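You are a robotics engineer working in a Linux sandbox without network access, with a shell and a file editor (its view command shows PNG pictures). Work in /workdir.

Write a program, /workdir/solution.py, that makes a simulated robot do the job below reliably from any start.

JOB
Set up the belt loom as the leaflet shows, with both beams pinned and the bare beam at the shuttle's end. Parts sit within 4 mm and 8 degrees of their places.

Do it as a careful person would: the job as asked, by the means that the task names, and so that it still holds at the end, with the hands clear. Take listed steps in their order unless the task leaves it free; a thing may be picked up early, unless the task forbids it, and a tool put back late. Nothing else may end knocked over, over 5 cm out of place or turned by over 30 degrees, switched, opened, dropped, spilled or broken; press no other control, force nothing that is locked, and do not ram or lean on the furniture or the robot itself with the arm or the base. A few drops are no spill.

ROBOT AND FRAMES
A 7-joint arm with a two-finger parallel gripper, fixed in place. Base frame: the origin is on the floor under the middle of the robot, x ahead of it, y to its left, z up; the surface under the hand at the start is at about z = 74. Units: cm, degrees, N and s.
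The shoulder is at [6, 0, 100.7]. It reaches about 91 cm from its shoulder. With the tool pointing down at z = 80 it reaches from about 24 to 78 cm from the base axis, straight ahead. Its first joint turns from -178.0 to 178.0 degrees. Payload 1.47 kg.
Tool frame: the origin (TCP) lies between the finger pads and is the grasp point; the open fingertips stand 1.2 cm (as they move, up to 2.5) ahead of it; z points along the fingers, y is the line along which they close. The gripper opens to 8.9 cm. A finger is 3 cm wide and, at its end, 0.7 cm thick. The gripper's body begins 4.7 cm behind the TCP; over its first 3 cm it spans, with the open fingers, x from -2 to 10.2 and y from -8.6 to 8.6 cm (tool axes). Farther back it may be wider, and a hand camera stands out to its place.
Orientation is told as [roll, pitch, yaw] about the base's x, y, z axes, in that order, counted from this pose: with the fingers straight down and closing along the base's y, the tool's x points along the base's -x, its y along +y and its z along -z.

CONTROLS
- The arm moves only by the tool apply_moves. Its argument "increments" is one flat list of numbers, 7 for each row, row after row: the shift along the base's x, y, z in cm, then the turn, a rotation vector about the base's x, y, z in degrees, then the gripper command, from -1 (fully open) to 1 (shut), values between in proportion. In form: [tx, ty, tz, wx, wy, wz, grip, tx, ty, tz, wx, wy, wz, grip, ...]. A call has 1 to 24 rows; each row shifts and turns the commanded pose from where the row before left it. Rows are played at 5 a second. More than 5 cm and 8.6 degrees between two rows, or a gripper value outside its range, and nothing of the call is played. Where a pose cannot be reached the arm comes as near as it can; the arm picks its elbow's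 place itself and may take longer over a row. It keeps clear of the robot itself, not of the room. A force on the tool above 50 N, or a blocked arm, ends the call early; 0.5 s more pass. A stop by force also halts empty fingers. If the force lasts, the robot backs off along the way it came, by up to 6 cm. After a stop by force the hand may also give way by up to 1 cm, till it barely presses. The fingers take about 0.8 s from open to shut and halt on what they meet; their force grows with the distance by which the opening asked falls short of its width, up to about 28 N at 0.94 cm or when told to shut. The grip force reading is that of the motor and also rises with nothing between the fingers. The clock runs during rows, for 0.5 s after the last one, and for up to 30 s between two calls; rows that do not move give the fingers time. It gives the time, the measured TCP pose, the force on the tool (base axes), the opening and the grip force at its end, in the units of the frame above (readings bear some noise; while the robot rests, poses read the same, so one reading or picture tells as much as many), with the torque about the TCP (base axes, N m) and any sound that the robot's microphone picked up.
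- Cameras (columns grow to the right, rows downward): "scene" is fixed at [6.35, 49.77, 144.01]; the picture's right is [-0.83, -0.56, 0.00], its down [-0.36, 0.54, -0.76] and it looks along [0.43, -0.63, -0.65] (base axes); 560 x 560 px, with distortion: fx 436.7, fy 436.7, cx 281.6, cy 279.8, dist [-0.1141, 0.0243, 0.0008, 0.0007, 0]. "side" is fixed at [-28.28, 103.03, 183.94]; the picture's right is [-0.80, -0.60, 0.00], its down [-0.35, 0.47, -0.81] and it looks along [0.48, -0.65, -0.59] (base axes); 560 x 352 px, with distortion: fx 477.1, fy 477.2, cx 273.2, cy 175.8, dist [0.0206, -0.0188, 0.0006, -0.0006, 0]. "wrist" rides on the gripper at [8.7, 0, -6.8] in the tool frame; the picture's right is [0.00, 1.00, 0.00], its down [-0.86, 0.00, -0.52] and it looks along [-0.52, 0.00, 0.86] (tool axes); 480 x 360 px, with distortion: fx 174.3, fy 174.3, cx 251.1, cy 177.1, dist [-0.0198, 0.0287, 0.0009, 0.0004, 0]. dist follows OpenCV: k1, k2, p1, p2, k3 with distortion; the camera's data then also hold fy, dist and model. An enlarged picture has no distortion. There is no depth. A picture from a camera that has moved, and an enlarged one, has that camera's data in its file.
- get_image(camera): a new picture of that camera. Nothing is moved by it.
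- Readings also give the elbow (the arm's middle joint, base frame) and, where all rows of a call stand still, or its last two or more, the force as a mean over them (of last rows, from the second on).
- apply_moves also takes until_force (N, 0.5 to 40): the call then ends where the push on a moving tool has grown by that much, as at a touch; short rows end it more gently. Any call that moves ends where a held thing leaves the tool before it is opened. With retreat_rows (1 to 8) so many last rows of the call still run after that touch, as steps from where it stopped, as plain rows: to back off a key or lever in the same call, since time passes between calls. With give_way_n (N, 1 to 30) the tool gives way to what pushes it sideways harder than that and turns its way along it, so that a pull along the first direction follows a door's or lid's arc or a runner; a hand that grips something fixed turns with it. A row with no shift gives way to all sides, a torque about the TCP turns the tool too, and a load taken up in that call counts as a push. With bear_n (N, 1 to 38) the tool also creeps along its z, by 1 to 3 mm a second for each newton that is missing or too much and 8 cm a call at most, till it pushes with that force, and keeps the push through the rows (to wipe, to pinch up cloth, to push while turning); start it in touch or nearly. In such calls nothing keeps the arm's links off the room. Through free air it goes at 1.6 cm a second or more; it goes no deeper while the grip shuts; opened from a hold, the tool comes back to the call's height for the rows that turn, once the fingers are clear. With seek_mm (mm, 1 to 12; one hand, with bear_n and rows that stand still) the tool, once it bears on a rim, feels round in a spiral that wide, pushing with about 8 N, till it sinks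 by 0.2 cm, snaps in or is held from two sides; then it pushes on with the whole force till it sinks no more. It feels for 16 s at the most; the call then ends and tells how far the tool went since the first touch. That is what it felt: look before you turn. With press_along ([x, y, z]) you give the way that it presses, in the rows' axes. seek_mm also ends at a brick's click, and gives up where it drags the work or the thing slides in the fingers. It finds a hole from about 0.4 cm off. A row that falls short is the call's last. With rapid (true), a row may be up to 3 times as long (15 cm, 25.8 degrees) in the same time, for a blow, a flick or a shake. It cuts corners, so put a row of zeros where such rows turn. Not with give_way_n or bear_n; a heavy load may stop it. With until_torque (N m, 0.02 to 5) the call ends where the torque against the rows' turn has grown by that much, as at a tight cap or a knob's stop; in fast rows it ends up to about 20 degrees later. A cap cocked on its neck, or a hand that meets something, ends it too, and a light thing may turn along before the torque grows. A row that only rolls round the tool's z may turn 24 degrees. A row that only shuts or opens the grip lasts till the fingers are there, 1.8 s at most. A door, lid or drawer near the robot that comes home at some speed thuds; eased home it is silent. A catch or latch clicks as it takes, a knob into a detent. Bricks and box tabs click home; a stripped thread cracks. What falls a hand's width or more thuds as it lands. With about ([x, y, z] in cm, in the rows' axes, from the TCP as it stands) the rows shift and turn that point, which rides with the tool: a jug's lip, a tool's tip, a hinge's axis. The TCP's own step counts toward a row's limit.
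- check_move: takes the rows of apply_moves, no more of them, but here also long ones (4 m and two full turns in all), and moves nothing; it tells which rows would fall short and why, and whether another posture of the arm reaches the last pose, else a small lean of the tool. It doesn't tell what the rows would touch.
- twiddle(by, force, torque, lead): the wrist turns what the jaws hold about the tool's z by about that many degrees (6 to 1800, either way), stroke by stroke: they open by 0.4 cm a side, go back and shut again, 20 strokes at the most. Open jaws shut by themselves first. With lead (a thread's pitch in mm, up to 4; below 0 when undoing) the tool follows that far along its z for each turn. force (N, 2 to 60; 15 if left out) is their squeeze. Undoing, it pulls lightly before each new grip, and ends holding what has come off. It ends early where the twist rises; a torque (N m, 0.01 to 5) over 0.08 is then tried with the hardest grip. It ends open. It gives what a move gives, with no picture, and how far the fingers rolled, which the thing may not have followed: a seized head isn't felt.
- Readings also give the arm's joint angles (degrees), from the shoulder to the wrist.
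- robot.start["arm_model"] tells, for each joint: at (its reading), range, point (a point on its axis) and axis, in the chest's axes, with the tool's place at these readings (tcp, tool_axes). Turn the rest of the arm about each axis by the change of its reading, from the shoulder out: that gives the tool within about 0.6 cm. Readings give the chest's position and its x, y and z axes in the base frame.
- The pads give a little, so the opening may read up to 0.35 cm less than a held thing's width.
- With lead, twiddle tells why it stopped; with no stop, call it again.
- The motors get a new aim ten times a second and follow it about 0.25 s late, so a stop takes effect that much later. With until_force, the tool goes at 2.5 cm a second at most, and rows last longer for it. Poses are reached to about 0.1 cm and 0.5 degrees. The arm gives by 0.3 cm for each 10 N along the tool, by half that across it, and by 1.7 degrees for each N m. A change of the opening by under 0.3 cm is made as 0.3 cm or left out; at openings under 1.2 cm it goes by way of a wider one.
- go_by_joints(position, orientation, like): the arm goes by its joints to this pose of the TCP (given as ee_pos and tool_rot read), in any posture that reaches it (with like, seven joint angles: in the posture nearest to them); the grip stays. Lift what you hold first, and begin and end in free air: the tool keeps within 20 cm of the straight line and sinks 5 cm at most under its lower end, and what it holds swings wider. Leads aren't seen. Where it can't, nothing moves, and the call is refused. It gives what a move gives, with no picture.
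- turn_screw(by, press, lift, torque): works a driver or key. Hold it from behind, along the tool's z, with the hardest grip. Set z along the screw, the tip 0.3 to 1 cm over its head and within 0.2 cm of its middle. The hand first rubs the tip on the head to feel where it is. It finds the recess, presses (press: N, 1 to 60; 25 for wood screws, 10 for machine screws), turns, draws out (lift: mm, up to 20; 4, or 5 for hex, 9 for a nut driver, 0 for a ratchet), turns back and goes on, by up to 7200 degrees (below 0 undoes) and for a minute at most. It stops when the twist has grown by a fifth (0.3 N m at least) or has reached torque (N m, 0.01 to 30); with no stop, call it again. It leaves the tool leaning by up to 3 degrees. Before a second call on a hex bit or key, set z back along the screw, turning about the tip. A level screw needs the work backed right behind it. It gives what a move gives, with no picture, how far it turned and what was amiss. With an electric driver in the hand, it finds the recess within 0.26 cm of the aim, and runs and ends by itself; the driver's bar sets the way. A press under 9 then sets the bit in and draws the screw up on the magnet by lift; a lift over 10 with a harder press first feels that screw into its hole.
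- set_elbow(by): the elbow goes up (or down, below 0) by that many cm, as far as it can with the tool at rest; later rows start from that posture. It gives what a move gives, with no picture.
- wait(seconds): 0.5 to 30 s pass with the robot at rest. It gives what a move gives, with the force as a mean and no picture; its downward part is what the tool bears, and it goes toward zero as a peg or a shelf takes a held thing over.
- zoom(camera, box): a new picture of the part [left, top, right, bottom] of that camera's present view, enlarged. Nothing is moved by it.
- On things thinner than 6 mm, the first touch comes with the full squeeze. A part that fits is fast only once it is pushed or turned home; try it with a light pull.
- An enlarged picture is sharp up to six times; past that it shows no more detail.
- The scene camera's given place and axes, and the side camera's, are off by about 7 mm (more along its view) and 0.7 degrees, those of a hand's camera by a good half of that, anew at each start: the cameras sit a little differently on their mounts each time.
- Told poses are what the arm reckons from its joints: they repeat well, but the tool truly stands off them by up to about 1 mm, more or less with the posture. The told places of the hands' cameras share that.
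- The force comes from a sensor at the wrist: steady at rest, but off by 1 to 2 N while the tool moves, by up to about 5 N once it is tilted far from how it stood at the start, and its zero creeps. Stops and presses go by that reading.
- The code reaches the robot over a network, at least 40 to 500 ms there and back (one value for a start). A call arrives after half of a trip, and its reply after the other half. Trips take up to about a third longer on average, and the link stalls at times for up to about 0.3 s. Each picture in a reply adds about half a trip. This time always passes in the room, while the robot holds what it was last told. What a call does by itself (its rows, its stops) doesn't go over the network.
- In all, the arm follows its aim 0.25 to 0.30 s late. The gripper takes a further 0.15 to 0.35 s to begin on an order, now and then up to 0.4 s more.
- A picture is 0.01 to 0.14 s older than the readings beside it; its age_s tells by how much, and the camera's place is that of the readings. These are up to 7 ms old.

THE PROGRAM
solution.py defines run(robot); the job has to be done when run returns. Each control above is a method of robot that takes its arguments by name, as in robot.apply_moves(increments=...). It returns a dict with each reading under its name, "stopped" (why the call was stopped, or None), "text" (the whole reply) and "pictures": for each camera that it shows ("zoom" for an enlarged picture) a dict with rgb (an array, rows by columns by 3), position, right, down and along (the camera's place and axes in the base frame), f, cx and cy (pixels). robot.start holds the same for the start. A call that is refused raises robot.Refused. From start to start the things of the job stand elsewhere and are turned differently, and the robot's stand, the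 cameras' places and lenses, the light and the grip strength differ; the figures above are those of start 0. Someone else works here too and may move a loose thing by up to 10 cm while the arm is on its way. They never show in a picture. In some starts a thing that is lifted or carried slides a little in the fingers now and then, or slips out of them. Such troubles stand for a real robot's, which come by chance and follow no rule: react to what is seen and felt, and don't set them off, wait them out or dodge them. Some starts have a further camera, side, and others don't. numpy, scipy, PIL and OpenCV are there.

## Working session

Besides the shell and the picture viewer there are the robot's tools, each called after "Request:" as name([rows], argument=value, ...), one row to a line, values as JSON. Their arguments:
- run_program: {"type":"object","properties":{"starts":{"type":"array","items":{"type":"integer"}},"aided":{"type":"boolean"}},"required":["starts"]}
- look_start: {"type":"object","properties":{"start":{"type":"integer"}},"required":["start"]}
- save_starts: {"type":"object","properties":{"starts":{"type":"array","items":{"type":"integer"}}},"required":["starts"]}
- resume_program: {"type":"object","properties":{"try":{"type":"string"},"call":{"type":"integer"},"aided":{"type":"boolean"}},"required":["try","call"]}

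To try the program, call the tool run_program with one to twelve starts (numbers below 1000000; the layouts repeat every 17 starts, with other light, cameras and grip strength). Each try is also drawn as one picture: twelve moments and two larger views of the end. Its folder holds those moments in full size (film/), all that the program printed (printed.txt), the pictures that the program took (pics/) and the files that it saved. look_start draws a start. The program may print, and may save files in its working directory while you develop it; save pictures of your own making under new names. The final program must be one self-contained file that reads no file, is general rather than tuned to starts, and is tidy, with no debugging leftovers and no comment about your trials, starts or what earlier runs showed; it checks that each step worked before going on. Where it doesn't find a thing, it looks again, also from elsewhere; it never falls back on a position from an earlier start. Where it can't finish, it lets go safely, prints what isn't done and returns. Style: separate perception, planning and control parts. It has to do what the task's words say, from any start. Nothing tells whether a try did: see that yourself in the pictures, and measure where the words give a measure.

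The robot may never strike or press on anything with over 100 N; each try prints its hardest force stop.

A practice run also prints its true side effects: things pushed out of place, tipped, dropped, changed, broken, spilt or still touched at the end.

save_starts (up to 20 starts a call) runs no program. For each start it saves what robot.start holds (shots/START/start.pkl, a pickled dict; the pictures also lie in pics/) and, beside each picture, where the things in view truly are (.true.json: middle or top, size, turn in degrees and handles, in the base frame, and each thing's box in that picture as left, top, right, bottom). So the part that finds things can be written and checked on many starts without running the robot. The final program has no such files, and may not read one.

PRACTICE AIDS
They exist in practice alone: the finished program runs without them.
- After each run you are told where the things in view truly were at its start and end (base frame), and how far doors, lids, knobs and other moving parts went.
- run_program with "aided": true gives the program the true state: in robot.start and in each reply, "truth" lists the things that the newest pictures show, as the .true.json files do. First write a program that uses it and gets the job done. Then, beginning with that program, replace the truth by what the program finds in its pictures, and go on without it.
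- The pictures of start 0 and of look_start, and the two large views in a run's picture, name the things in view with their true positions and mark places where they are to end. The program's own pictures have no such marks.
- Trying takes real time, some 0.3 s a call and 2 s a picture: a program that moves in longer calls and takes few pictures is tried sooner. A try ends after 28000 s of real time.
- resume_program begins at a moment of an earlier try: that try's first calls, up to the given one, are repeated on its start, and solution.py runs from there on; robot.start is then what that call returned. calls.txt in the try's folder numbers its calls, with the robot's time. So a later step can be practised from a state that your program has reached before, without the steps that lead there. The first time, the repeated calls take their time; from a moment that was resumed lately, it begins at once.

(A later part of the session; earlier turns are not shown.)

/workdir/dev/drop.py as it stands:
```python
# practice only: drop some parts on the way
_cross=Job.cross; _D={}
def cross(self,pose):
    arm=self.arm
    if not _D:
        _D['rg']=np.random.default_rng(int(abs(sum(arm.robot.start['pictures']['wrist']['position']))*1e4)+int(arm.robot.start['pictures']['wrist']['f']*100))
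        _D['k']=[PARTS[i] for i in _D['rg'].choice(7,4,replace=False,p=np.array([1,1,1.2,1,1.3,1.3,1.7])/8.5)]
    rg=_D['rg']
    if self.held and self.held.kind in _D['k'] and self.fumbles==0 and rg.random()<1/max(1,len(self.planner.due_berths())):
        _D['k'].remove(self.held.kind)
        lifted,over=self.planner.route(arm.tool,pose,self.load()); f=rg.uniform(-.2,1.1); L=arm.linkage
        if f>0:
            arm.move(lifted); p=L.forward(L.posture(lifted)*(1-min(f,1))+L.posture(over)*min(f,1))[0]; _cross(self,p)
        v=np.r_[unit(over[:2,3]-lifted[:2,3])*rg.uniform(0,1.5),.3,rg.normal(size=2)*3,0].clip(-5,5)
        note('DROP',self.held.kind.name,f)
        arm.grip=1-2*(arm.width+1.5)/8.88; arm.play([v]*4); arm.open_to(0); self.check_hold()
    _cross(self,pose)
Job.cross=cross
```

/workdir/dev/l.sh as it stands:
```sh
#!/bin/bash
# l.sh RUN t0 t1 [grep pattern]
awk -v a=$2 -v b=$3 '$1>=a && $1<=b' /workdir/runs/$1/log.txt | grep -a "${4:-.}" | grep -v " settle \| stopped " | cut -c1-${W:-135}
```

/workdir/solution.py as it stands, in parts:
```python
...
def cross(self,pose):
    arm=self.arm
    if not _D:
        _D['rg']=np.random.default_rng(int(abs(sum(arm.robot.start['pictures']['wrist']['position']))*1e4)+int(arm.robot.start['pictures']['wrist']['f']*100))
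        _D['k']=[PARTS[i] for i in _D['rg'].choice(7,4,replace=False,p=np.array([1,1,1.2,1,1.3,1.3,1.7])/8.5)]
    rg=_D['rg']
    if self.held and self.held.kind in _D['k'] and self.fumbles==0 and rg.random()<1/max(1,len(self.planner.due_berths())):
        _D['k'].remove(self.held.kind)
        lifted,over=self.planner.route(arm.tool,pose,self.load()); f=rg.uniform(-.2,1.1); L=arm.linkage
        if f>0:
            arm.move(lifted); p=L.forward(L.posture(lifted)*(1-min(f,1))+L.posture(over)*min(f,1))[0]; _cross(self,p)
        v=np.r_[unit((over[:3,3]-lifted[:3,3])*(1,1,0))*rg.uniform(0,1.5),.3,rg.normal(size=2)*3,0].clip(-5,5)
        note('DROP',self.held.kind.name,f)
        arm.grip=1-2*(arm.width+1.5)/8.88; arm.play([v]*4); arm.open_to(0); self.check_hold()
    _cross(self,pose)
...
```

```bash
cd /workdir && sed -i 's/unit((over\[:3,3\]-lifted\[:3,3\])\*(1,1,0))\*rg.uniform(0,1.5)/unit(over[:2,3]-lifted[:2,3])*rg.uniform(0,1.5)/' dev/drop.py; W=150 dev/l.sh 016_start46 60 80 "plan\|shut \|at pick\|inspect\|SETB"; W=150 dev/l.sh 011_start46 50 80 "plan\|shut \|at pick"; echo; W=150 dev/l.sh 016_start54 2640 2700 "beam\|SETB" | head -40
```

```text
61 ==== plan shuttle 6.83 [30.79 19.30 77.94|179.7 0.0 -14.4] [36.39 -12.51 79.87|-180.0 0.0 82.3] 1.30 2.00 True
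69 inspect shuttle [32.31 18.90 75.23|0.0 0.2 75.3] (0.07 -0.01 -0.01 0.12 0.00 -0.24) 0.85 0.91
69 show 2 inspect
71 inspect shuttle [32.31 18.90 75.23|0.1 0.1 75.3] (-0.01 -0.01 0.00 0.09 0.02 -0.01) 0.86 0.91
71 show 3 inspect
74 at pick (-0.01 0.03 -0.02) (0.00 0.50 0.00)
76 shut 0.00 (-1.30 -2.50 17.80)
78 SETBACK the fingers did not get the shuttle
60 ==== plan shuttle 9.89 [29.70 19.58 77.58|-179.8 -8.0 165.5] [36.96 -8.39 79.54|180.0 -8.0 82.3] 2.00 2.00 True
75 at pick (-0.01 0.03 -0.00) (-0.20 0.60 0.10)
76 shut 2.79 (-0.30 0.70 0.40)

2642 guess red warp beam [34.45 0.25 80.97|0.1 -21.3 11.7] 0.75
2642 guess red warp beam [34.46 0.25 80.97|0.0 -11.8 11.7] 0.77
2642 guess red warp beam [34.46 0.25 80.97|0.2 0.3 11.7] 0.84
2642 guess red warp beam [34.46 0.25 80.97|0.2 0.5 11.6] 0.84
2642 guess red warp beam [34.45 0.25 80.97|0.2 0.8 11.7] 0.84
2642 guess red warp beam [34.46 0.25 80.97|0.2 2.3 11.7] 0.84
2642 guess red warp beam [34.46 0.25 80.97|0.2 5.3 11.7] 0.83
2642 guess red warp beam [34.46 0.25 80.97|0.2 -35.9 11.5] 0.73
2642 guess red warp beam [34.46 0.25 80.97|0.1 54.9 11.9] 0.71
2642 guess red warp beam [34.45 0.25 80.96|1.4 -87.2 10.3] 0.87
2642 guess red warp beam [34.46 0.25 80.97|-0.0 72.1 11.7] 0.75
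2642 guess red warp beam [34.45 0.25 80.97|2.0 -88.0 9.8] 0.88
2642 guess red warp beam [34.47 0.25 80.96|165.0 89.7 176.7] 0.79
2642 guess red warp beam [34.46 0.25 80.97|0.2 0.6 11.7] 0.84
2642 inspect red warp beam [34.45 0.25 80.97|2.0 -88.0 9.8] (-0.02 0.02 -0.03 18.43 -88.23 -0.54) 0.88 0.90
2642 final red warp beam (0.01 0.10 -0.02 0.24 -88.00 0.12)
2642 guess bare beam [60.92 5.56 80.98|0.2 -20.9 -168.1] 0.66
2642 guess bare beam [60.93 5.58 80.97|-0.1 -9.8 -167.5] 0.73
2642 guess bare beam [60.94 5.58 80.97|-0.0 -2.0 -167.8] 0.80
2642 guess bare beam [60.94 5.58 80.97|-0.1 -1.8 -167.8] 0.80
2642 guess bare beam [60.94 5.58 80.97|-0.1 -1.5 -167.8] 0.80
2642 guess bare beam [60.94 5.58 80.98|-0.1 -0.0 -167.9] 0.80
2642 guess bare beam [60.92 5.58 80.96|0.1 18.5 -167.9] 0.61
2642 guess bare beam [60.93 5.58 80.97|0.0 -39.4 -167.9] 0.63
2642 guess bare beam [60.93 5.57 80.97|-0.4 48.8 -168.0] 0.62
2642 guess bare beam [60.93 5.57 80.97|0.1 -76.9 -168.1] 0.67
2642 guess bare beam [60.94 5.58 80.95|0.2 73.2 -167.6] 0.68
2642 guess bare beam [60.95 5.58 80.94|-174.5 -89.5 6.7] 0.84
2642 guess bare beam [60.92 5.57 80.96|169.2 88.9 1.3] 0.75
2642 guess bare beam [60.94 5.58 80.97|-0.1 -1.8 -167.8] 0.80
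2642 inspect bare beam [60.95 5.58 80.94|-174.5 -89.5 6.7] (-0.04 0.02 -0.02 -18.91 87.66 0.14) 0.84 0.85
2642 final bare beam (-0.04 -0.04 -0.04 0.47 -90.52 0.56)
2642 ==== plan red warp beam 18.28 [33.95 -2.38 82.06|-134.4 17.4 -61.4] [33.59 2.49 82.44|163.6 23.1 94.9] 3.60 3.60 True
2674 guess red warp beam [34.47 0.18 81.05|-0.2 -88.5 11.7] 0.64
2674 guess red warp beam [34.47 0.22 81.02|0.2 1.3 11.8] 0.70
2674 guess red warp beam [34.46 0.15 81.07|178.7 88.2 -169.5] 0.65
2674 guess red warp beam [34.47 0.20 81.03|179.9 -1.5 -168.1] 0.66
2674 inspect red warp beam [34.47 0.22 81.02|0.2 1.3 11.8] (0.01 -0.03 0.06 -18.13 87.43 0.29) 0.70 0.76
2677 ==== plan bare beam 3.44 [61.38 5.67 82.53|164.5 0.0 -77.9] [61.34 5.61 82.58|-165.0 0.0 101.5] 2.00 2.00 True
2697 guess bare beam [60.97 5.54 80.95|175.2 -88.7 16.9] 0.80
```

```bash
cd /workdir && W=230 dev/l.sh 016_start53 640 1000 "plan\|SETB\|found\|kept\|truth \|DROP\| base (" | head -40
```

```text
664 kept ((loom  0.71) (leafl 0.74) (post  0.81) (pin r 0.73) (red w 0.71) (bare  0.73) (heddl 0.74) (tall  0.76) (pin 0.61) (shutt 0.76) (short 0.78) (short 0.72) (short 0.67) (short 0.70) (pin 0.48) (tall  0.00))
664 found tall post [56.20 -0.69 82.42|0.0 -0.0 -48.4] 0.77
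664 found pin [51.24 -49.10 78.93|-0.1 0.0 -74.7] 0.48
664 ==== plan tall post 0.00 [56.19 -0.69 86.62|-180.0 0.0 -138.4] [43.20 -16.32 85.01|179.9 -0.1 -83.7] 2.00 2.00 True
703 base (-0.07 0.02 -0.00 0.10 -0.02 -0.03) 0.67
706 base (0.01 0.00 0.01 -0.01 -0.02 -0.03) 0.63
734 truth tall post (43.10 -16.30 80.80) 5.00 0
734 base (-0.01 -0.01 -0.01 -0.00 -0.07 -0.03) 0.74
734 ==== plan tall post 0.00 [60.99 10.18 84.98|-179.8 -0.3 6.3] [42.06 -6.79 85.00|180.0 -0.0 96.3] 2.00 2.00 True
757 base (0.07 -0.02 0.01 -0.06 0.03 0.02) 0.66
760 base (-0.00 0.04 0.01 0.00 0.01 0.07) 0.60
775 truth tall post (42.10 -6.80 80.80) 6.00 0
775 base (0.01 -0.01 -0.03 0.04 0.02 -0.11) 0.60
775 ==== plan red warp beam 0.01 [49.96 -27.68 76.84|178.5 0.1 13.9] [31.72 -12.75 82.65|180.0 0.0 -83.8] 2.00 2.00 True
798 DROP red warp beam 0.99
798 SETBACK increments must hold 7 numbers for each row
802 truth red warp beam (31.70 -12.80 81.00) 6.00 13
823 kept ((loom  0.55) (leafl 0.75) (post  0.77) (pin r 0.61) (bare  0.57) (heddl 0.61) (pin 0.69) (shutt 0.57) (short 0.59) (short 0.51) (short 0.62) (short 0.63) (pin 0.55) (tall  0.70) (tall  0.62))
823 found loom base [48.55 -10.93 75.22|-0.2 0.2 6.3] 0.32
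823 found bare beam [51.20 -37.44 75.21|0.2 0.3 88.3] 0.57
823 found pin [51.27 -49.15 78.94|0.1 -0.6 -74.6] 0.55
864 kept ((leafl 0.72) (post  0.70) (pin r 0.59) (heddl 0.44) (pin 0.53) (shutt 0.69) (short 0.61) (short 0.46) (short 0.60) (short 0.64) (tall  0.56) (tall  0.77) (bare  0.69) (pin 0.72))
864 found loom base [45.10 -11.28 75.25|0.3 -0.2 -173.7] 0.40
864 found heddle rod [47.34 -45.99 77.95|0.2 0.0 -76.1] 0.45
864 found tall post [75.55 -71.53 79.79|-0.5 -0.1 106.7] 0.52
864 found short post [32.86 -20.38 80.26|-0.3 -0.2 -84.0] 0.49
864 found pin [45.46 -50.71 78.89|0.1 -0.2 -75.5] 0.53
864 ==== plan red warp beam 0.00 [42.30 41.88 109.07|180.0 11.9 71.9] [39.00 32.47 76.92|180.0 0.0 90.0] None 2.00 False
899 SETBACK the red warp beam cannot be made out between the fingers
925 kept ((leafl 0.80) (post  0.69) (pin r 0.56) (shutt 0.54) (short 0.66) (short 0.61) (short 0.42) (tall  0.76) (bare  0.55) (pin 0.35) (loom  0.39) (heddl 0.48) (tall  0.45) (short 0.48) (pin 0.50))
925 found loom base [48.36 -10.94 75.23|-0.2 0.3 6.3] 0.29
925 found pin rack [47.74 -47.46 75.83|0.1 -0.1 105.3] 0.59
925 found bare beam [54.17 -37.31 75.18|-36.3 90.0 43.1] 0.20
925 found shuttle [50.81 -12.93 79.00|89.8 0.3 4.5] 0.29
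925 found heddle rod [47.36 -46.07 77.99|0.3 0.0 103.6] 0.47
925 found tall post [42.71 -16.25 79.83|-0.1 -0.3 -65.9] 0.50
925 found short post [32.14 -20.11 77.72|0.3 0.5 95.3] 0.43
925 found pin [45.50 -50.66 78.92|0.1 -0.2 104.6] 0.48
925 found pin [51.26 -49.10 78.91|0.1 -0.2 105.0] 0.34
925 found bare beam [101.59 -58.68 80.72|103.5 74.8 133.1] 0.40
```

```bash
cd /workdir && W=200 dev/l.sh 016_start41 400 760 "plan\|SETB\|found short\|truth \|DROP" | head -24; echo; W=200 dev/l.sh 016_start52 820 1100 "plan\|SETB\|found red\|truth \|DROP" | head; python3 - <<'EOF'
import glob,re
for f in sorted(glob.glob('runs/0[01][19]_*/log.txt')):
    L=open(f).read().split('==== plan')[0].splitlines()
    n=[' '.join(l.split('(')[0].split()[2:]) for l in L if ' truth ' in l]
    print(f[5:16],[x for x in n if 'post' in x and 'rack' not in x or 'beam' in x or 'shuttle' in x or 'brass' in x or 'rod' in x or 'base' in x],end='; ')
EOF
```

```text
438 truth short post (45.60 4.00 78.80) -92.00 0
438 ==== plan short post 1.31 [59.90 13.98 79.99|-179.8 -9.9 -32.6] [54.60 -23.26 81.00|-180.0 -10.0 -0.8] 2.00 2.00 True
464 DROP short post 0.46
464 SETBACK increments must hold 7 numbers for each row
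467 truth short post (63.40 -0.10 75.20) 121.00 90
491 ==== plan short post 0.31 [42.26 41.93 109.12|180.0 11.9 71.8] [54.59 -23.26 81.01|-180.0 -10.0 -0.8] None 2.00 True
505 SETBACK the short post cannot be made out between the fingers
539 ==== plan short post 0.31 [45.26 41.95 108.97|179.9 11.9 89.9] [54.59 -23.26 81.01|-180.0 -10.0 -0.8] None 2.00 True
555 SETBACK the short post cannot be made out between the fingers
607 found short post [63.36 -0.21 75.22|-29.6 89.7 91.0] 0.76
607 ==== plan short post 2.00 [30.83 -0.67 80.05|-179.8 -0.2 113.2] [55.19 3.74 81.02|-180.0 0.0 -0.8] 2.00 2.00 True
672 truth short post (55.20 3.80 78.80) -91.00 0
672 ==== plan short post 2.48 [25.20 -2.00 80.00|179.9 20.0 -70.7] [45.66 -23.13 81.03|179.9 20.1 -0.8] 2.00 2.00 True
730 truth short post (45.20 -23.10 78.80) -90.00 0
730 SETBACK no way was found to fit the short post

830 truth tall post (47.80 -6.00 80.80) 4.00 0
830 ==== plan red warp beam 2.90 [39.14 -15.38 76.92|179.4 8.2 -5.1] [58.51 -0.46 82.62|-179.9 8.0 93.1] 1.30 2.00 True
852 DROP red warp beam 0.64
852 SETBACK increments must hold 7 numbers for each row
857 truth red warp beam (50.30 -6.80 77.80) -101.00 90
876 ==== plan red warp beam 0.19 [42.26 41.86 108.97|180.0 12.1 72.1] [58.45 -0.48 82.51|-179.8 7.9 92.8] None 2.00 True
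893 ==== plan red warp beam 5.72 [58.40 -0.31 88.78|-179.8 7.9 92.8] [58.39 3.06 82.64|179.8 36.1 93.5] None 3.60 True
901 ==== plan red warp beam 9.39 [58.39 3.13 88.89|179.7 35.9 93.4] [58.62 -5.17 82.26|-179.8 49.9 -86.3] None 3.60 True
913 SETBACK the base is no longer where it was
940 ==== plan red warp beam 5.54 [45.12 42.03 108.93|180.0 12.0 90.0] [58.19 4.67 82.22|-179.8 35.3 93.9] None 3.60 True
009_start35 []; 009_start36 []; 009_start37 []; 009_start38 []; 009_start39 []; 009_start40 []; 011_start41 []; 011_start42 []; 011_start43 []; 011_start44 []; 011_start45 []; 011_start46 []; 011_start47 []; 011_start48 []; 011_start49 []; 011_start50 []; 011_start51 []; 
```

```bash
cd /workdir && wc -l src/* && cat src/00_head.py src/10_kit.py
```

```text
  235 src/00_head.py
  207 src/10_kit.py
  679 src/20_perception.py
  338 src/30_planning.py
  415 src/40_control.py
 1874 total
"""Sets up the belt loom in the leaflet's order.

Units are centimetres, degrees and newtons; a pose is a 4 x 4 matrix. The file has five parts:
geometry, the kit (shapes and places), perception, planning and control.
"""
import contextlib
import itertools
from collections import Counter, namedtuple
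from functools import cached_property, lru_cache

import cv2
import numpy as np
from scipy import ndimage
from scipy.linalg import block_diag
from scipy.spatial.transform import Rotation


# ======================================================================================
# Geometry
# ======================================================================================

UP = np.array([0.0, 0.0, 1.0])


def frame(at=(0, 0, 0), turn=(0, 0, 0)):
    """The pose at a point, turned by a rotation vector."""
    pose = np.eye(4)
    pose[:3, :3] = cv2.Rodrigues(np.radians(np.array(turn, float)))[0]
    pose[:3, 3] = at
    return pose


def yawed(angle):
    return frame(turn=(0, 0, angle))


def raised(pose, height):
    return frame((0, 0, height)) @ pose


def nudged(pose, step):
    """The pose shifted by step[:3] and turned about its own origin by step[3:]."""
    moved = frame(turn=step[3:]) @ pose
    moved[:3, 3] = pose[:3, 3] + step[:3]
    return moved


def unrolled(pose):
    """The pose turned about its own y until its x is level."""
    return pose @ frame(turn=(0, np.degrees(np.arctan2(pose[2, 0], pose[2, 2])), 0))


def difference(pose, other):
    """The step that nudges other onto pose."""
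    turn = Rotation.from_matrix(pose[:3, :3] @ other[:3, :3].T).as_rotvec(degrees=True)
    return np.r_[pose[:3, 3] - other[:3, 3], turn]


def apart(pose, other):
    """How far apart two poses are, with ten degrees counted as one centimetre."""
    return length(difference(pose, other) * (1, 1, 1, 0.1, 0.1, 0.1))


def inverse(pose):
    back = np.eye(4)
    back[:3, :3] = pose[:3, :3].T
    back[:3, 3] = -pose[:3, 3] @ pose[:3, :3]
    return back


def carry(pose, points):
    return points @ pose[:3, :3].T + pose[:3, 3]


def length(vectors):
    return np.sqrt(np.einsum('...i,...i', vectors, vectors))


def unit(vectors):
    return vectors / np.maximum(length(vectors), 1e-12)[..., None]


def angle_between(a, b):
    return np.degrees(np.arccos(np.clip(unit(a) @ unit(b), -1, 1)))


def rectangle(half_x, half_y, cut=0.0):
    if cut:
        half = [[half_x - cut, -half_y], [half_x, cut - half_y],
                [half_x, half_y - cut], [half_x - cut, half_y]]
    else:
        half = [[half_x, -half_y], [half_x, half_y]]
    return np.vstack([half, np.negative(half)]).astype(float)


def circle(radius):
    angles = np.linspace(0, 2 * np.pi, 24, endpoint=False)
    return 1.003 * radius * np.c_[np.cos(angles), np.sin(angles)]


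class Solid:
    """A convex solid lofted through outlines, given as (height, outline) from bottom to top.

    Without a material it stands for the chamfered mouth of a hole, which only shows its rims.
    """

    def __init__(self, material, outlines, pose=np.eye(4)):
        self.material = material
        rings = np.array([carry(pose, np.c_[ring, np.full(len(ring), z)]) for z, ring in outlines])
        self.rings = rings
        self.corners = rings.reshape(-1, 3)
        following = np.roll(rings, -1, axis=1)
        sides = unit(np.cross(following[:-1] - rings[:-1], rings[1:] - rings[:-1]))
        cap = np.broadcast_to(pose[:3, 2], (1,) + rings.shape[1:])
        if material is None:
            faces = np.concatenate([-sides, cap])
            edges = [[rings], [following], [faces], [faces]]
        else:
            faces = np.concatenate([-cap, sides, cap])
            edges = [[rings, rings[:-1]], [following, rings[1:]],
                     [faces[:-1], sides], [faces[1:], np.roll(sides, 1, axis=1)]]
        self.edges = [np.concatenate(column).reshape(-1, 3) for column in edges]
        self.normals = np.vstack([sides.reshape(-1, 3), -pose[:3, 2], pose[:3, 2]])
        anchors = np.vstack([rings[:-1].reshape(-1, 3), rings[0, 0], rings[-1, 0]])
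        self.offsets = np.sum(self.normals * anchors, axis=1)
        self.centre = self.corners.mean(axis=0)
        self.radius = length(self.corners - self.centre).max()

    def hides(self, points, eye, skin=0.03):
        """Which of the points lie in the solid or behind it, as seen from the eye."""
        hidden = length(np.cross(unit(points - eye), self.centre - eye)) < self.radius
        if hidden.any():
            start = points[hidden] @ self.normals.T - self.offsets + skin
            end = self.normals @ eye - self.offsets + skin
            with np.errstate(all='ignore'):
                crossing = start / (start - end)
            enters = np.where(start > 0, np.where(end > 0, 2, crossing), 0).max(axis=1)
            leaves = np.where((start <= 0) & (end > 0), crossing, 1).min(axis=1)
            hidden[hidden] = enters < leaves
        return hidden

    def gap(self, points):
        """How far outside the solid each point lies at the least."""
        return (points @ self.normals.T - self.offsets).max(axis=1)

    def skin(self, spacing):
        """Points spread over the surface."""
        def divided(start, end):
            count = int(np.ceil(length(end - start).max() / spacing))
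            return np.linspace(start, end, count + 1)

        ends = [np.broadcast_to(ring.mean(axis=0), ring.shape) for ring in self.rings[[0, -1]]]
        rings = [ends[0], *self.rings, ends[1]]
        points = np.vstack([divided(ring, np.roll(ring, -1, axis=0)).reshape(-1, 3)
                            for lower, upper in zip(rings, rings[1:])
                            for ring in divided(lower, upper)])
        points = np.vstack([self.corners, points])
        cells = np.round(points / spacing).astype(int)
        return points[np.unique(cells, axis=0, return_index=True)[1]]


def box(material, x, y, z, pose=np.eye(4)):
    """A box between the given limits."""
    outline = rectangle(abs(x[1] - x[0]) / 2, abs(y[1] - y[0]) / 2) + [np.mean(x), np.mean(y)]
    return Solid(material, [(min(z), outline), (max(z), outline)], pose)


def slab(material, half_x, half_y, half_z, cut=0.0, chamfer=0.1, at=(0, 0, 0)):
    """A block with a chamfered top and, if wanted, cut corners."""
    full = rectangle(half_x, half_y, cut)
    top = rectangle(half_x - chamfer, half_y - chamfer, cut and cut - 0.586 * chamfer)
    return Solid(material, [(-half_z, full), (half_z - chamfer, full), (half_z, top)], frame(at))


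def roller(material, radius, start, end, chamfer=0.0, height=0.0):
    """A cylinder along y."""
    start, end = sorted((start, end))
    rings = [(start + chamfer, circle(radius)), (end - chamfer, circle(radius))]
    if chamfer:
        rings = [(start, circle(radius - chamfer)), *rings, (end, circle(radius - chamfer))]
    return Solid(material, rings, frame((0, 0, height), (-90, 0, 0)))


def mouth(throat, rim, at, depth=0.12):
    return Solid(None, [(-depth, throat), (0, rim)], frame(at))


class Shape:
    """A union of convex solids, with points sampled along their edges."""

    def __init__(self, solids, spacing=0.15):
        self.solids = [solid for solid in solids if solid.material is not None]
        self.corners = np.vstack([solid.corners for solid in self.solids])
        self.radius = length(self.corners).max()
        self.materials = {solid.material for solid in self.solids}
        start, end, left, right = map(np.vstack, zip(*(solid.edges for solid in solids)))
        counts = np.maximum(1, np.round(length(end - start) / spacing).astype(int))
        edge = np.repeat(np.arange(len(start)), counts)
        share = np.concatenate([(np.arange(count) + 0.5) / count for count in counts])
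        self.points = start[edge] + share[:, None] * (end - start)[edge]
        self.spans = ((end - start) / counts[:, None])[edge]
        self.faces = left[edge], right[edge]
        self.on_rim = np.all(left == right, axis=1)[edge]
        self.crease = np.sqrt(np.clip(1 - np.sum(left * right, axis=1), 0, 1))[edge]
        self.crease[self.on_rim] = 1
        self.made_of = np.repeat([solid.material or 0 for solid in solids],
                                 [len(solid.edges[0]) for solid in solids])[edge]

    @cached_property
    def skin(self):
        """Points spread over the surface, and the material at each."""
        skins = [solid.skin(0.4) for solid in self.solids]
        materials = [solid.material for solid in self.solids]
        return np.vstack(skins), np.repeat(materials, [len(skin) for skin in skins])

    def hides(self, points, eye):
        hidden = np.zeros(len(points), bool)
        for solid in self.solids:
            hidden[~hidden] = solid.hides(points[~hidden], eye)
        return hidden

    def gap(self, points):
        return np.min([solid.gap(points) for solid in self.solids], axis=0)

    def edges_seen_from(self, eye):
        """The edge points that show from the eye, and how plainly each should show (0 to 1)."""
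        towards = unit(eye - self.points)
        left, right = (np.sum(towards * normals, axis=1) > 0 for normals in self.faces)
        plainness = np.where(left != right, 1.0, left * self.crease * (self.crease > 0.25))
        seen = np.flatnonzero(plainness)
        lifted = self.points[seen] + 0.6 * self.on_rim[seen, None] * towards[seen]
        seen = seen[~self.hides(lifted, eye)]
        return seen, plainness[seen]



# ======================================================================================
# The kit: what the things look like, how they rest, how they are held and where they go
# ======================================================================================

TABLE_TOP = 74.0
FINGERTIP = 2.5
UPRIGHT = (0, 0, 0)
PAINT, OAK, WALNUT, GREY, WHITE, RED, GREEN, BRASS, ANY = (1 << bit for bit in range(9))


def post_shape(height, slot):
    def section(inner, outer):
        return rectangle((outer - inner) / 2, 1.1) + [(inner + outer) / 2, 0]

    top, full = height / 2, section(slot / 2, 1.24)
    prong = [(top - 2.2, full), (top - 0.3, full), (top, section(slot / 2 + 0.2, 1.16))]
    return Shape([box(OAK, (-1.24, 1.24), (-1.1, 1.1), (1.6 - top, top - 2.2)),
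                  box(OAK, (-0.8, 0.8), (-0.8, 0.8), (-top, 1.6 - top)),
                  *(Solid(OAK, prong, yawed(side)) for side in (0, 180))])


def beam_shape(drum):
    solids = list(drum)
    for side in (-1, 1):
        solids += [roller(OAK, 0.6, side * 3.4, side * 6.2),
                   slab(OAK, 1.2, 1.4, 1.2, at=(0, side * 7.6, 0)),
                   mouth(circle(0.45), circle(0.6), (0, side * 7.8, 1.2), 0.15)]
    return Shape(solids)


def warp_drum():
    return [roller(RED, 1.12, -0.9, 0.9),
            *(roller(material, 1.12, side * start, side * end) for side in (-1, 1)
              for material, start, end in ((ANY, 0.9, 2.15), (RED, 2.15, 3.4)))]


def rod_shape():
    return Shape([*(roller(OAK, 0.72, side * 6.2, side * 7.3, 0.15) for side in (-1, 1)),
                  *(roller(OAK, 0.4, side * 3.2, side * 6.2) for side in (-1, 1)),
                  roller(ANY, 0.72, -3.2, 3.2)])


def pin_shape():
    shaft = [(-4.3, circle(0.2)), (-3.9, circle(0.4)), (2.5, circle(0.4))]
    head = [(2.5, circle(0.8)), (3.9, circle(0.8)), (4.3, circle(0.6))]
    return Shape([Solid(BRASS, head), Solid(BRASS, shaft)])


def shuttle_shape():
    return Shape([roller(GREEN, 0.8, -2.8, 2.8, height=0.37),
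                  slab(OAK, 1.4, 5.0, 0.9, 0.6, 0.2, (0, 0, -0.26))])


def sockets(xs, ys):
    return [mouth(rectangle(0.835, 0.835), rectangle(0.952, 0.952), (x, y, 1.3))
            for x in xs for y in ys]


def base_shape():
    return Shape([slab(WALNUT, 16.5, 9.5, 1.3, 0.5),
                  *sockets((-13.5, -2.5, 13.5), (-4.8, 4.8)),
                  *(mouth(circle(0.49), circle(0.612), (x, -7.8, 1.3)) for x in (-13.5, 13.5)),
                  mouth(rectangle(1.49, 5.09, 0.65), rectangle(1.615, 5.22, 0.73), (5.5, 0, 1.3))])


def leaflet_shape():
    return Shape([box(WHITE, (-21, 21), (-14.85, 14.85), (-0.03, 0.03), frame(turn=(60, 0, 0)))], 0.5)


class Kind:
    """A sort of thing.

    rests: the turns by which it may lie on a flat top, the handiest first.
    lookalikes: the turns of its own after which it looks nearly the same.
    symmetry: the smallest turn about its own z after which it looks just the same.
    """

    def __init__(self, name, shape, count=1, rests=(UPRIGHT,), lookalikes=(), symmetry=180):
        self.name, self.shape, self.count = name, shape, count
        self.palette = sum(shape.materials - {ANY})
        self.rests = [frame(turn=turn) for turn in rests]
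        self.lookalikes = np.array([frame(turn=turn) for turn in (UPRIGHT, *lookalikes)])
        self.twins = np.array([yawed(angle) for angle in range(0, 360, symmetry)])

    def resting(self, turn, surface=TABLE_TOP):
        """The height of its middle where it lies on a surface, turned like that."""
        return surface - (self.shape.corners @ turn[2, :3]).min()

    def twin_nearest(self, pose, other):
        """Of the poses that look like this one, the one that is turned most like the other."""
        twins = pose @ self.twins
        return twins[np.argmax(np.sum(twins[:, :3, :3] * other[:3, :3], axis=(1, 2)))]

    def mismatch(self, pose, other):
        """The distance and the angle between two poses of it."""
        step = difference(self.twin_nearest(pose, other), other)
        return length(step[:3]), length(step[3:])


def post_kind(name, height, slot, count):
    return Kind(name, post_shape(height, slot), count, [UPRIGHT, (90, 0, 0), (0, 90, 0)],
                [(0, 0, 90), (180, 0, 0), 180 * unit(np.array([1, 1, 0]))])


def beam_kind(name, drum):
    return Kind(name, beam_shape(drum), 1, [UPRIGHT, (0, 90, 0)], [(0, roll, 0) for roll in (90, 180, 270)])


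BASE = Kind('loom base', base_shape(), symmetry=360)
LEAFLET = Kind('leaflet', leaflet_shape(), symmetry=360)
POST_RACK = Kind('post rack', Shape([slab(GREY, 8.5, 5.5, 1.3, 0.2), *sockets((-6, 0, 6), (-3, 3))]))
PIN_RACK = Kind('pin rack', Shape([slab(GREY, 4.25, 8.5, 1.8, 0.2)]))
RED_BEAM = beam_kind('red warp beam', warp_drum())
BARE_BEAM = beam_kind('bare beam', [roller(OAK, 1.04, -3.4, 3.4, 0.15)])
SHUTTLE = Kind('shuttle', shuttle_shape(), 1, [UPRIGHT, (90, 0, 0), (0, 90, 0), (0, 152, 0)])
ROD = Kind('heddle rod', rod_shape())
TALL_POST = post_kind('tall post', 11.6, 0.92, 2)
SHORT_POST = post_kind('short post', 7.6, 1.32, 4)
PIN = Kind('pin', pin_shape(), 2, [(86.5, 0, 0)], symmetry=3)
POSTS = (TALL_POST, SHORT_POST)
BEAMS = (RED_BEAM, BARE_BEAM)
STANDS = (BASE, POST_RACK, PIN_RACK)
PARTS = (*BEAMS, SHUTTLE, ROD, *POSTS, PIN)
KINDS = (BASE, LEAFLET, POST_RACK, PIN_RACK, *PARTS)

# A place that a stand has for a part, in the stand's frame.
Berth = namedtuple('Berth', 'stand kind pose')
LOOM = [Berth(BASE, SHUTTLE, frame((5.5, 0, 1.86))),
        *(Berth(BASE, SHORT_POST, frame((x, y, 3.5))) for x in (-13.5, 13.5) for y in (-4.8, 4.8)),
        *(Berth(BASE, TALL_POST, frame((-2.5, y, 5.5))) for y in (-4.8, 4.8)),
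        Berth(BASE, RED_BEAM, frame((-13.5, 0, 5.7))),
        Berth(BASE, BARE_BEAM, frame((13.5, 0, 5.7))),
        *(Berth(BASE, PIN, frame((x, -7.8, 4.4))) for x in (-13.5, 13.5)),
        Berth(BASE, ROD, frame((-2.5, 0, 9.5)))]
RACKED = [*(Berth(POST_RACK, kind, frame((x, y, z), (0, 0, yaw)))
            for kind, z in ((SHORT_POST, 3.5), (TALL_POST, 5.5))
            for x in (-6, 0, 6) for y in (-3, 3) for yaw in (0, 90)),
          *(Berth(PIN_RACK, PIN, frame((x, y, 3.1))) for x in (-2.5, 2.5) for y in (-3, 3)),
          *(Berth(PIN_RACK, ROD, frame((x, 0, 2.15))) for x in (-1.5, 1.5))]

# How far off its seat a part that is home may be seen: along and about the seat's axes.
# A beam may be rolled, as its pin rights it.
PLAY = {SHUTTLE: (0.25, 0.25, 0.22, 2.5, 5, 3),
        **dict.fromkeys(POSTS, (0.3, 0.3, 0.35, 4, 4, 6)),
        **dict.fromkeys(BEAMS, (0.3, 0.5, 0.25, 2.5, 24, 2)),
        PIN: (0.45, 0.45, 0.3, 5, 5, 5),
        ROD: (0.3, 0.5, 0.25, 3, 5, 3)}

# How a part is held and put in, with the best choices first.
#   holds: where the pads may meet it (y and z in its own frame).
#   depths: how far the fingertips may reach past that point.
#   widths: its widths, each with the turns of the hand that span it (about z, then about y).
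#   tilts: how the hand may lean about the closing line.
#   entry: how far above its seat it first meets the loom.
Handling = namedtuple('Handling', 'holds depths widths tilts entry')
SLIGHT_TILTS = (0, 8, 16, 24, 32)
ALL_TILTS = (0, 10, 20, 30, 45, 60, 75, 90)


def along(*places):
    return [(y, 0) for y in places]


def spanning(spins=(90, 270), rolls=(0,)):
    return list(itertools.product(spins, rolls))


def post_handling(top):
    return Handling([(0, top - 2.8), (0, top - 1.9), (0, top - 1.1)], (1.3, 0.6, -0.2),
                    {2.48: spanning(), 2.2: spanning((0, 180))}, ALL_TILTS, 1.5)


def beam_handling(width):
    return Handling(along(0, 1.8, -1.8), (0.85, 0.3), {width: spanning(rolls=range(-135, 136, 15))},
                    SLIGHT_TILTS, 2.8)


HANDLING = {
    SHUTTLE: Handling(along(0, 1.5, -1.5, 3, -3), (0.45, 0.1, -0.2),
                      {2.8: spanning(rolls=(0, 180)), 2.3: spanning(rolls=(-90, 90))}, ALL_TILTS, 0.6),
    SHORT_POST: post_handling(3.8),
    TALL_POST: post_handling(5.8),
    RED_BEAM: beam_handling(2.24),
    BARE_BEAM: beam_handling(2.08),
    PIN: Handling([(0, 3.4)], (0.8, 0.2, -0.6), {1.6: spanning(range(0, 360, 15))}, ALL_TILTS, 6.8),
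    ROD: Handling(along(0, 1.5, -1.5), (0.55, 0.3, 0.05), {1.44: spanning()}, SLIGHT_TILTS, 2.5)}


@lru_cache(maxsize=None)
def fingers(opening):
    """The two fingers with their knuckles, in the tool's frame."""
    def section(side, thickness):
        return rectangle(1.55, thickness / 2) + [0, side * (opening + thickness) / 2]

    knuckle = 5.4 - 0.14 * opening
    pieces = ([(1.0, 0.7), (FINGERTIP, 0.7)], [(-1.5, 1.4), (1.0, 1.4)],
              [(-9.0, knuckle), (-3.8, knuckle), (-1.5, 1.4)])
    return Kind('fingers', Shape([Solid(ANY, [(z, section(side, thickness)) for z, thickness in piece])
                                  for side in (-1, 1) for piece in pieces], 5.0))


PALM = np.vstack([solid.skin(1.0) for solid in (
    Solid(ANY, [(-30, rectangle(4.5, 5.5, 2)), (-7.5, rectangle(4.5, 5.5, 2)), (-4.3, rectangle(2.5, 5.5, 1))]),
    box(ANY, (-6.3, -3.4), (-2.2, 2.2), (-13, -7.5)),
    box(ANY, (3, 11.5), (-2.6, 2.6), (-11, -4.3)))])
```

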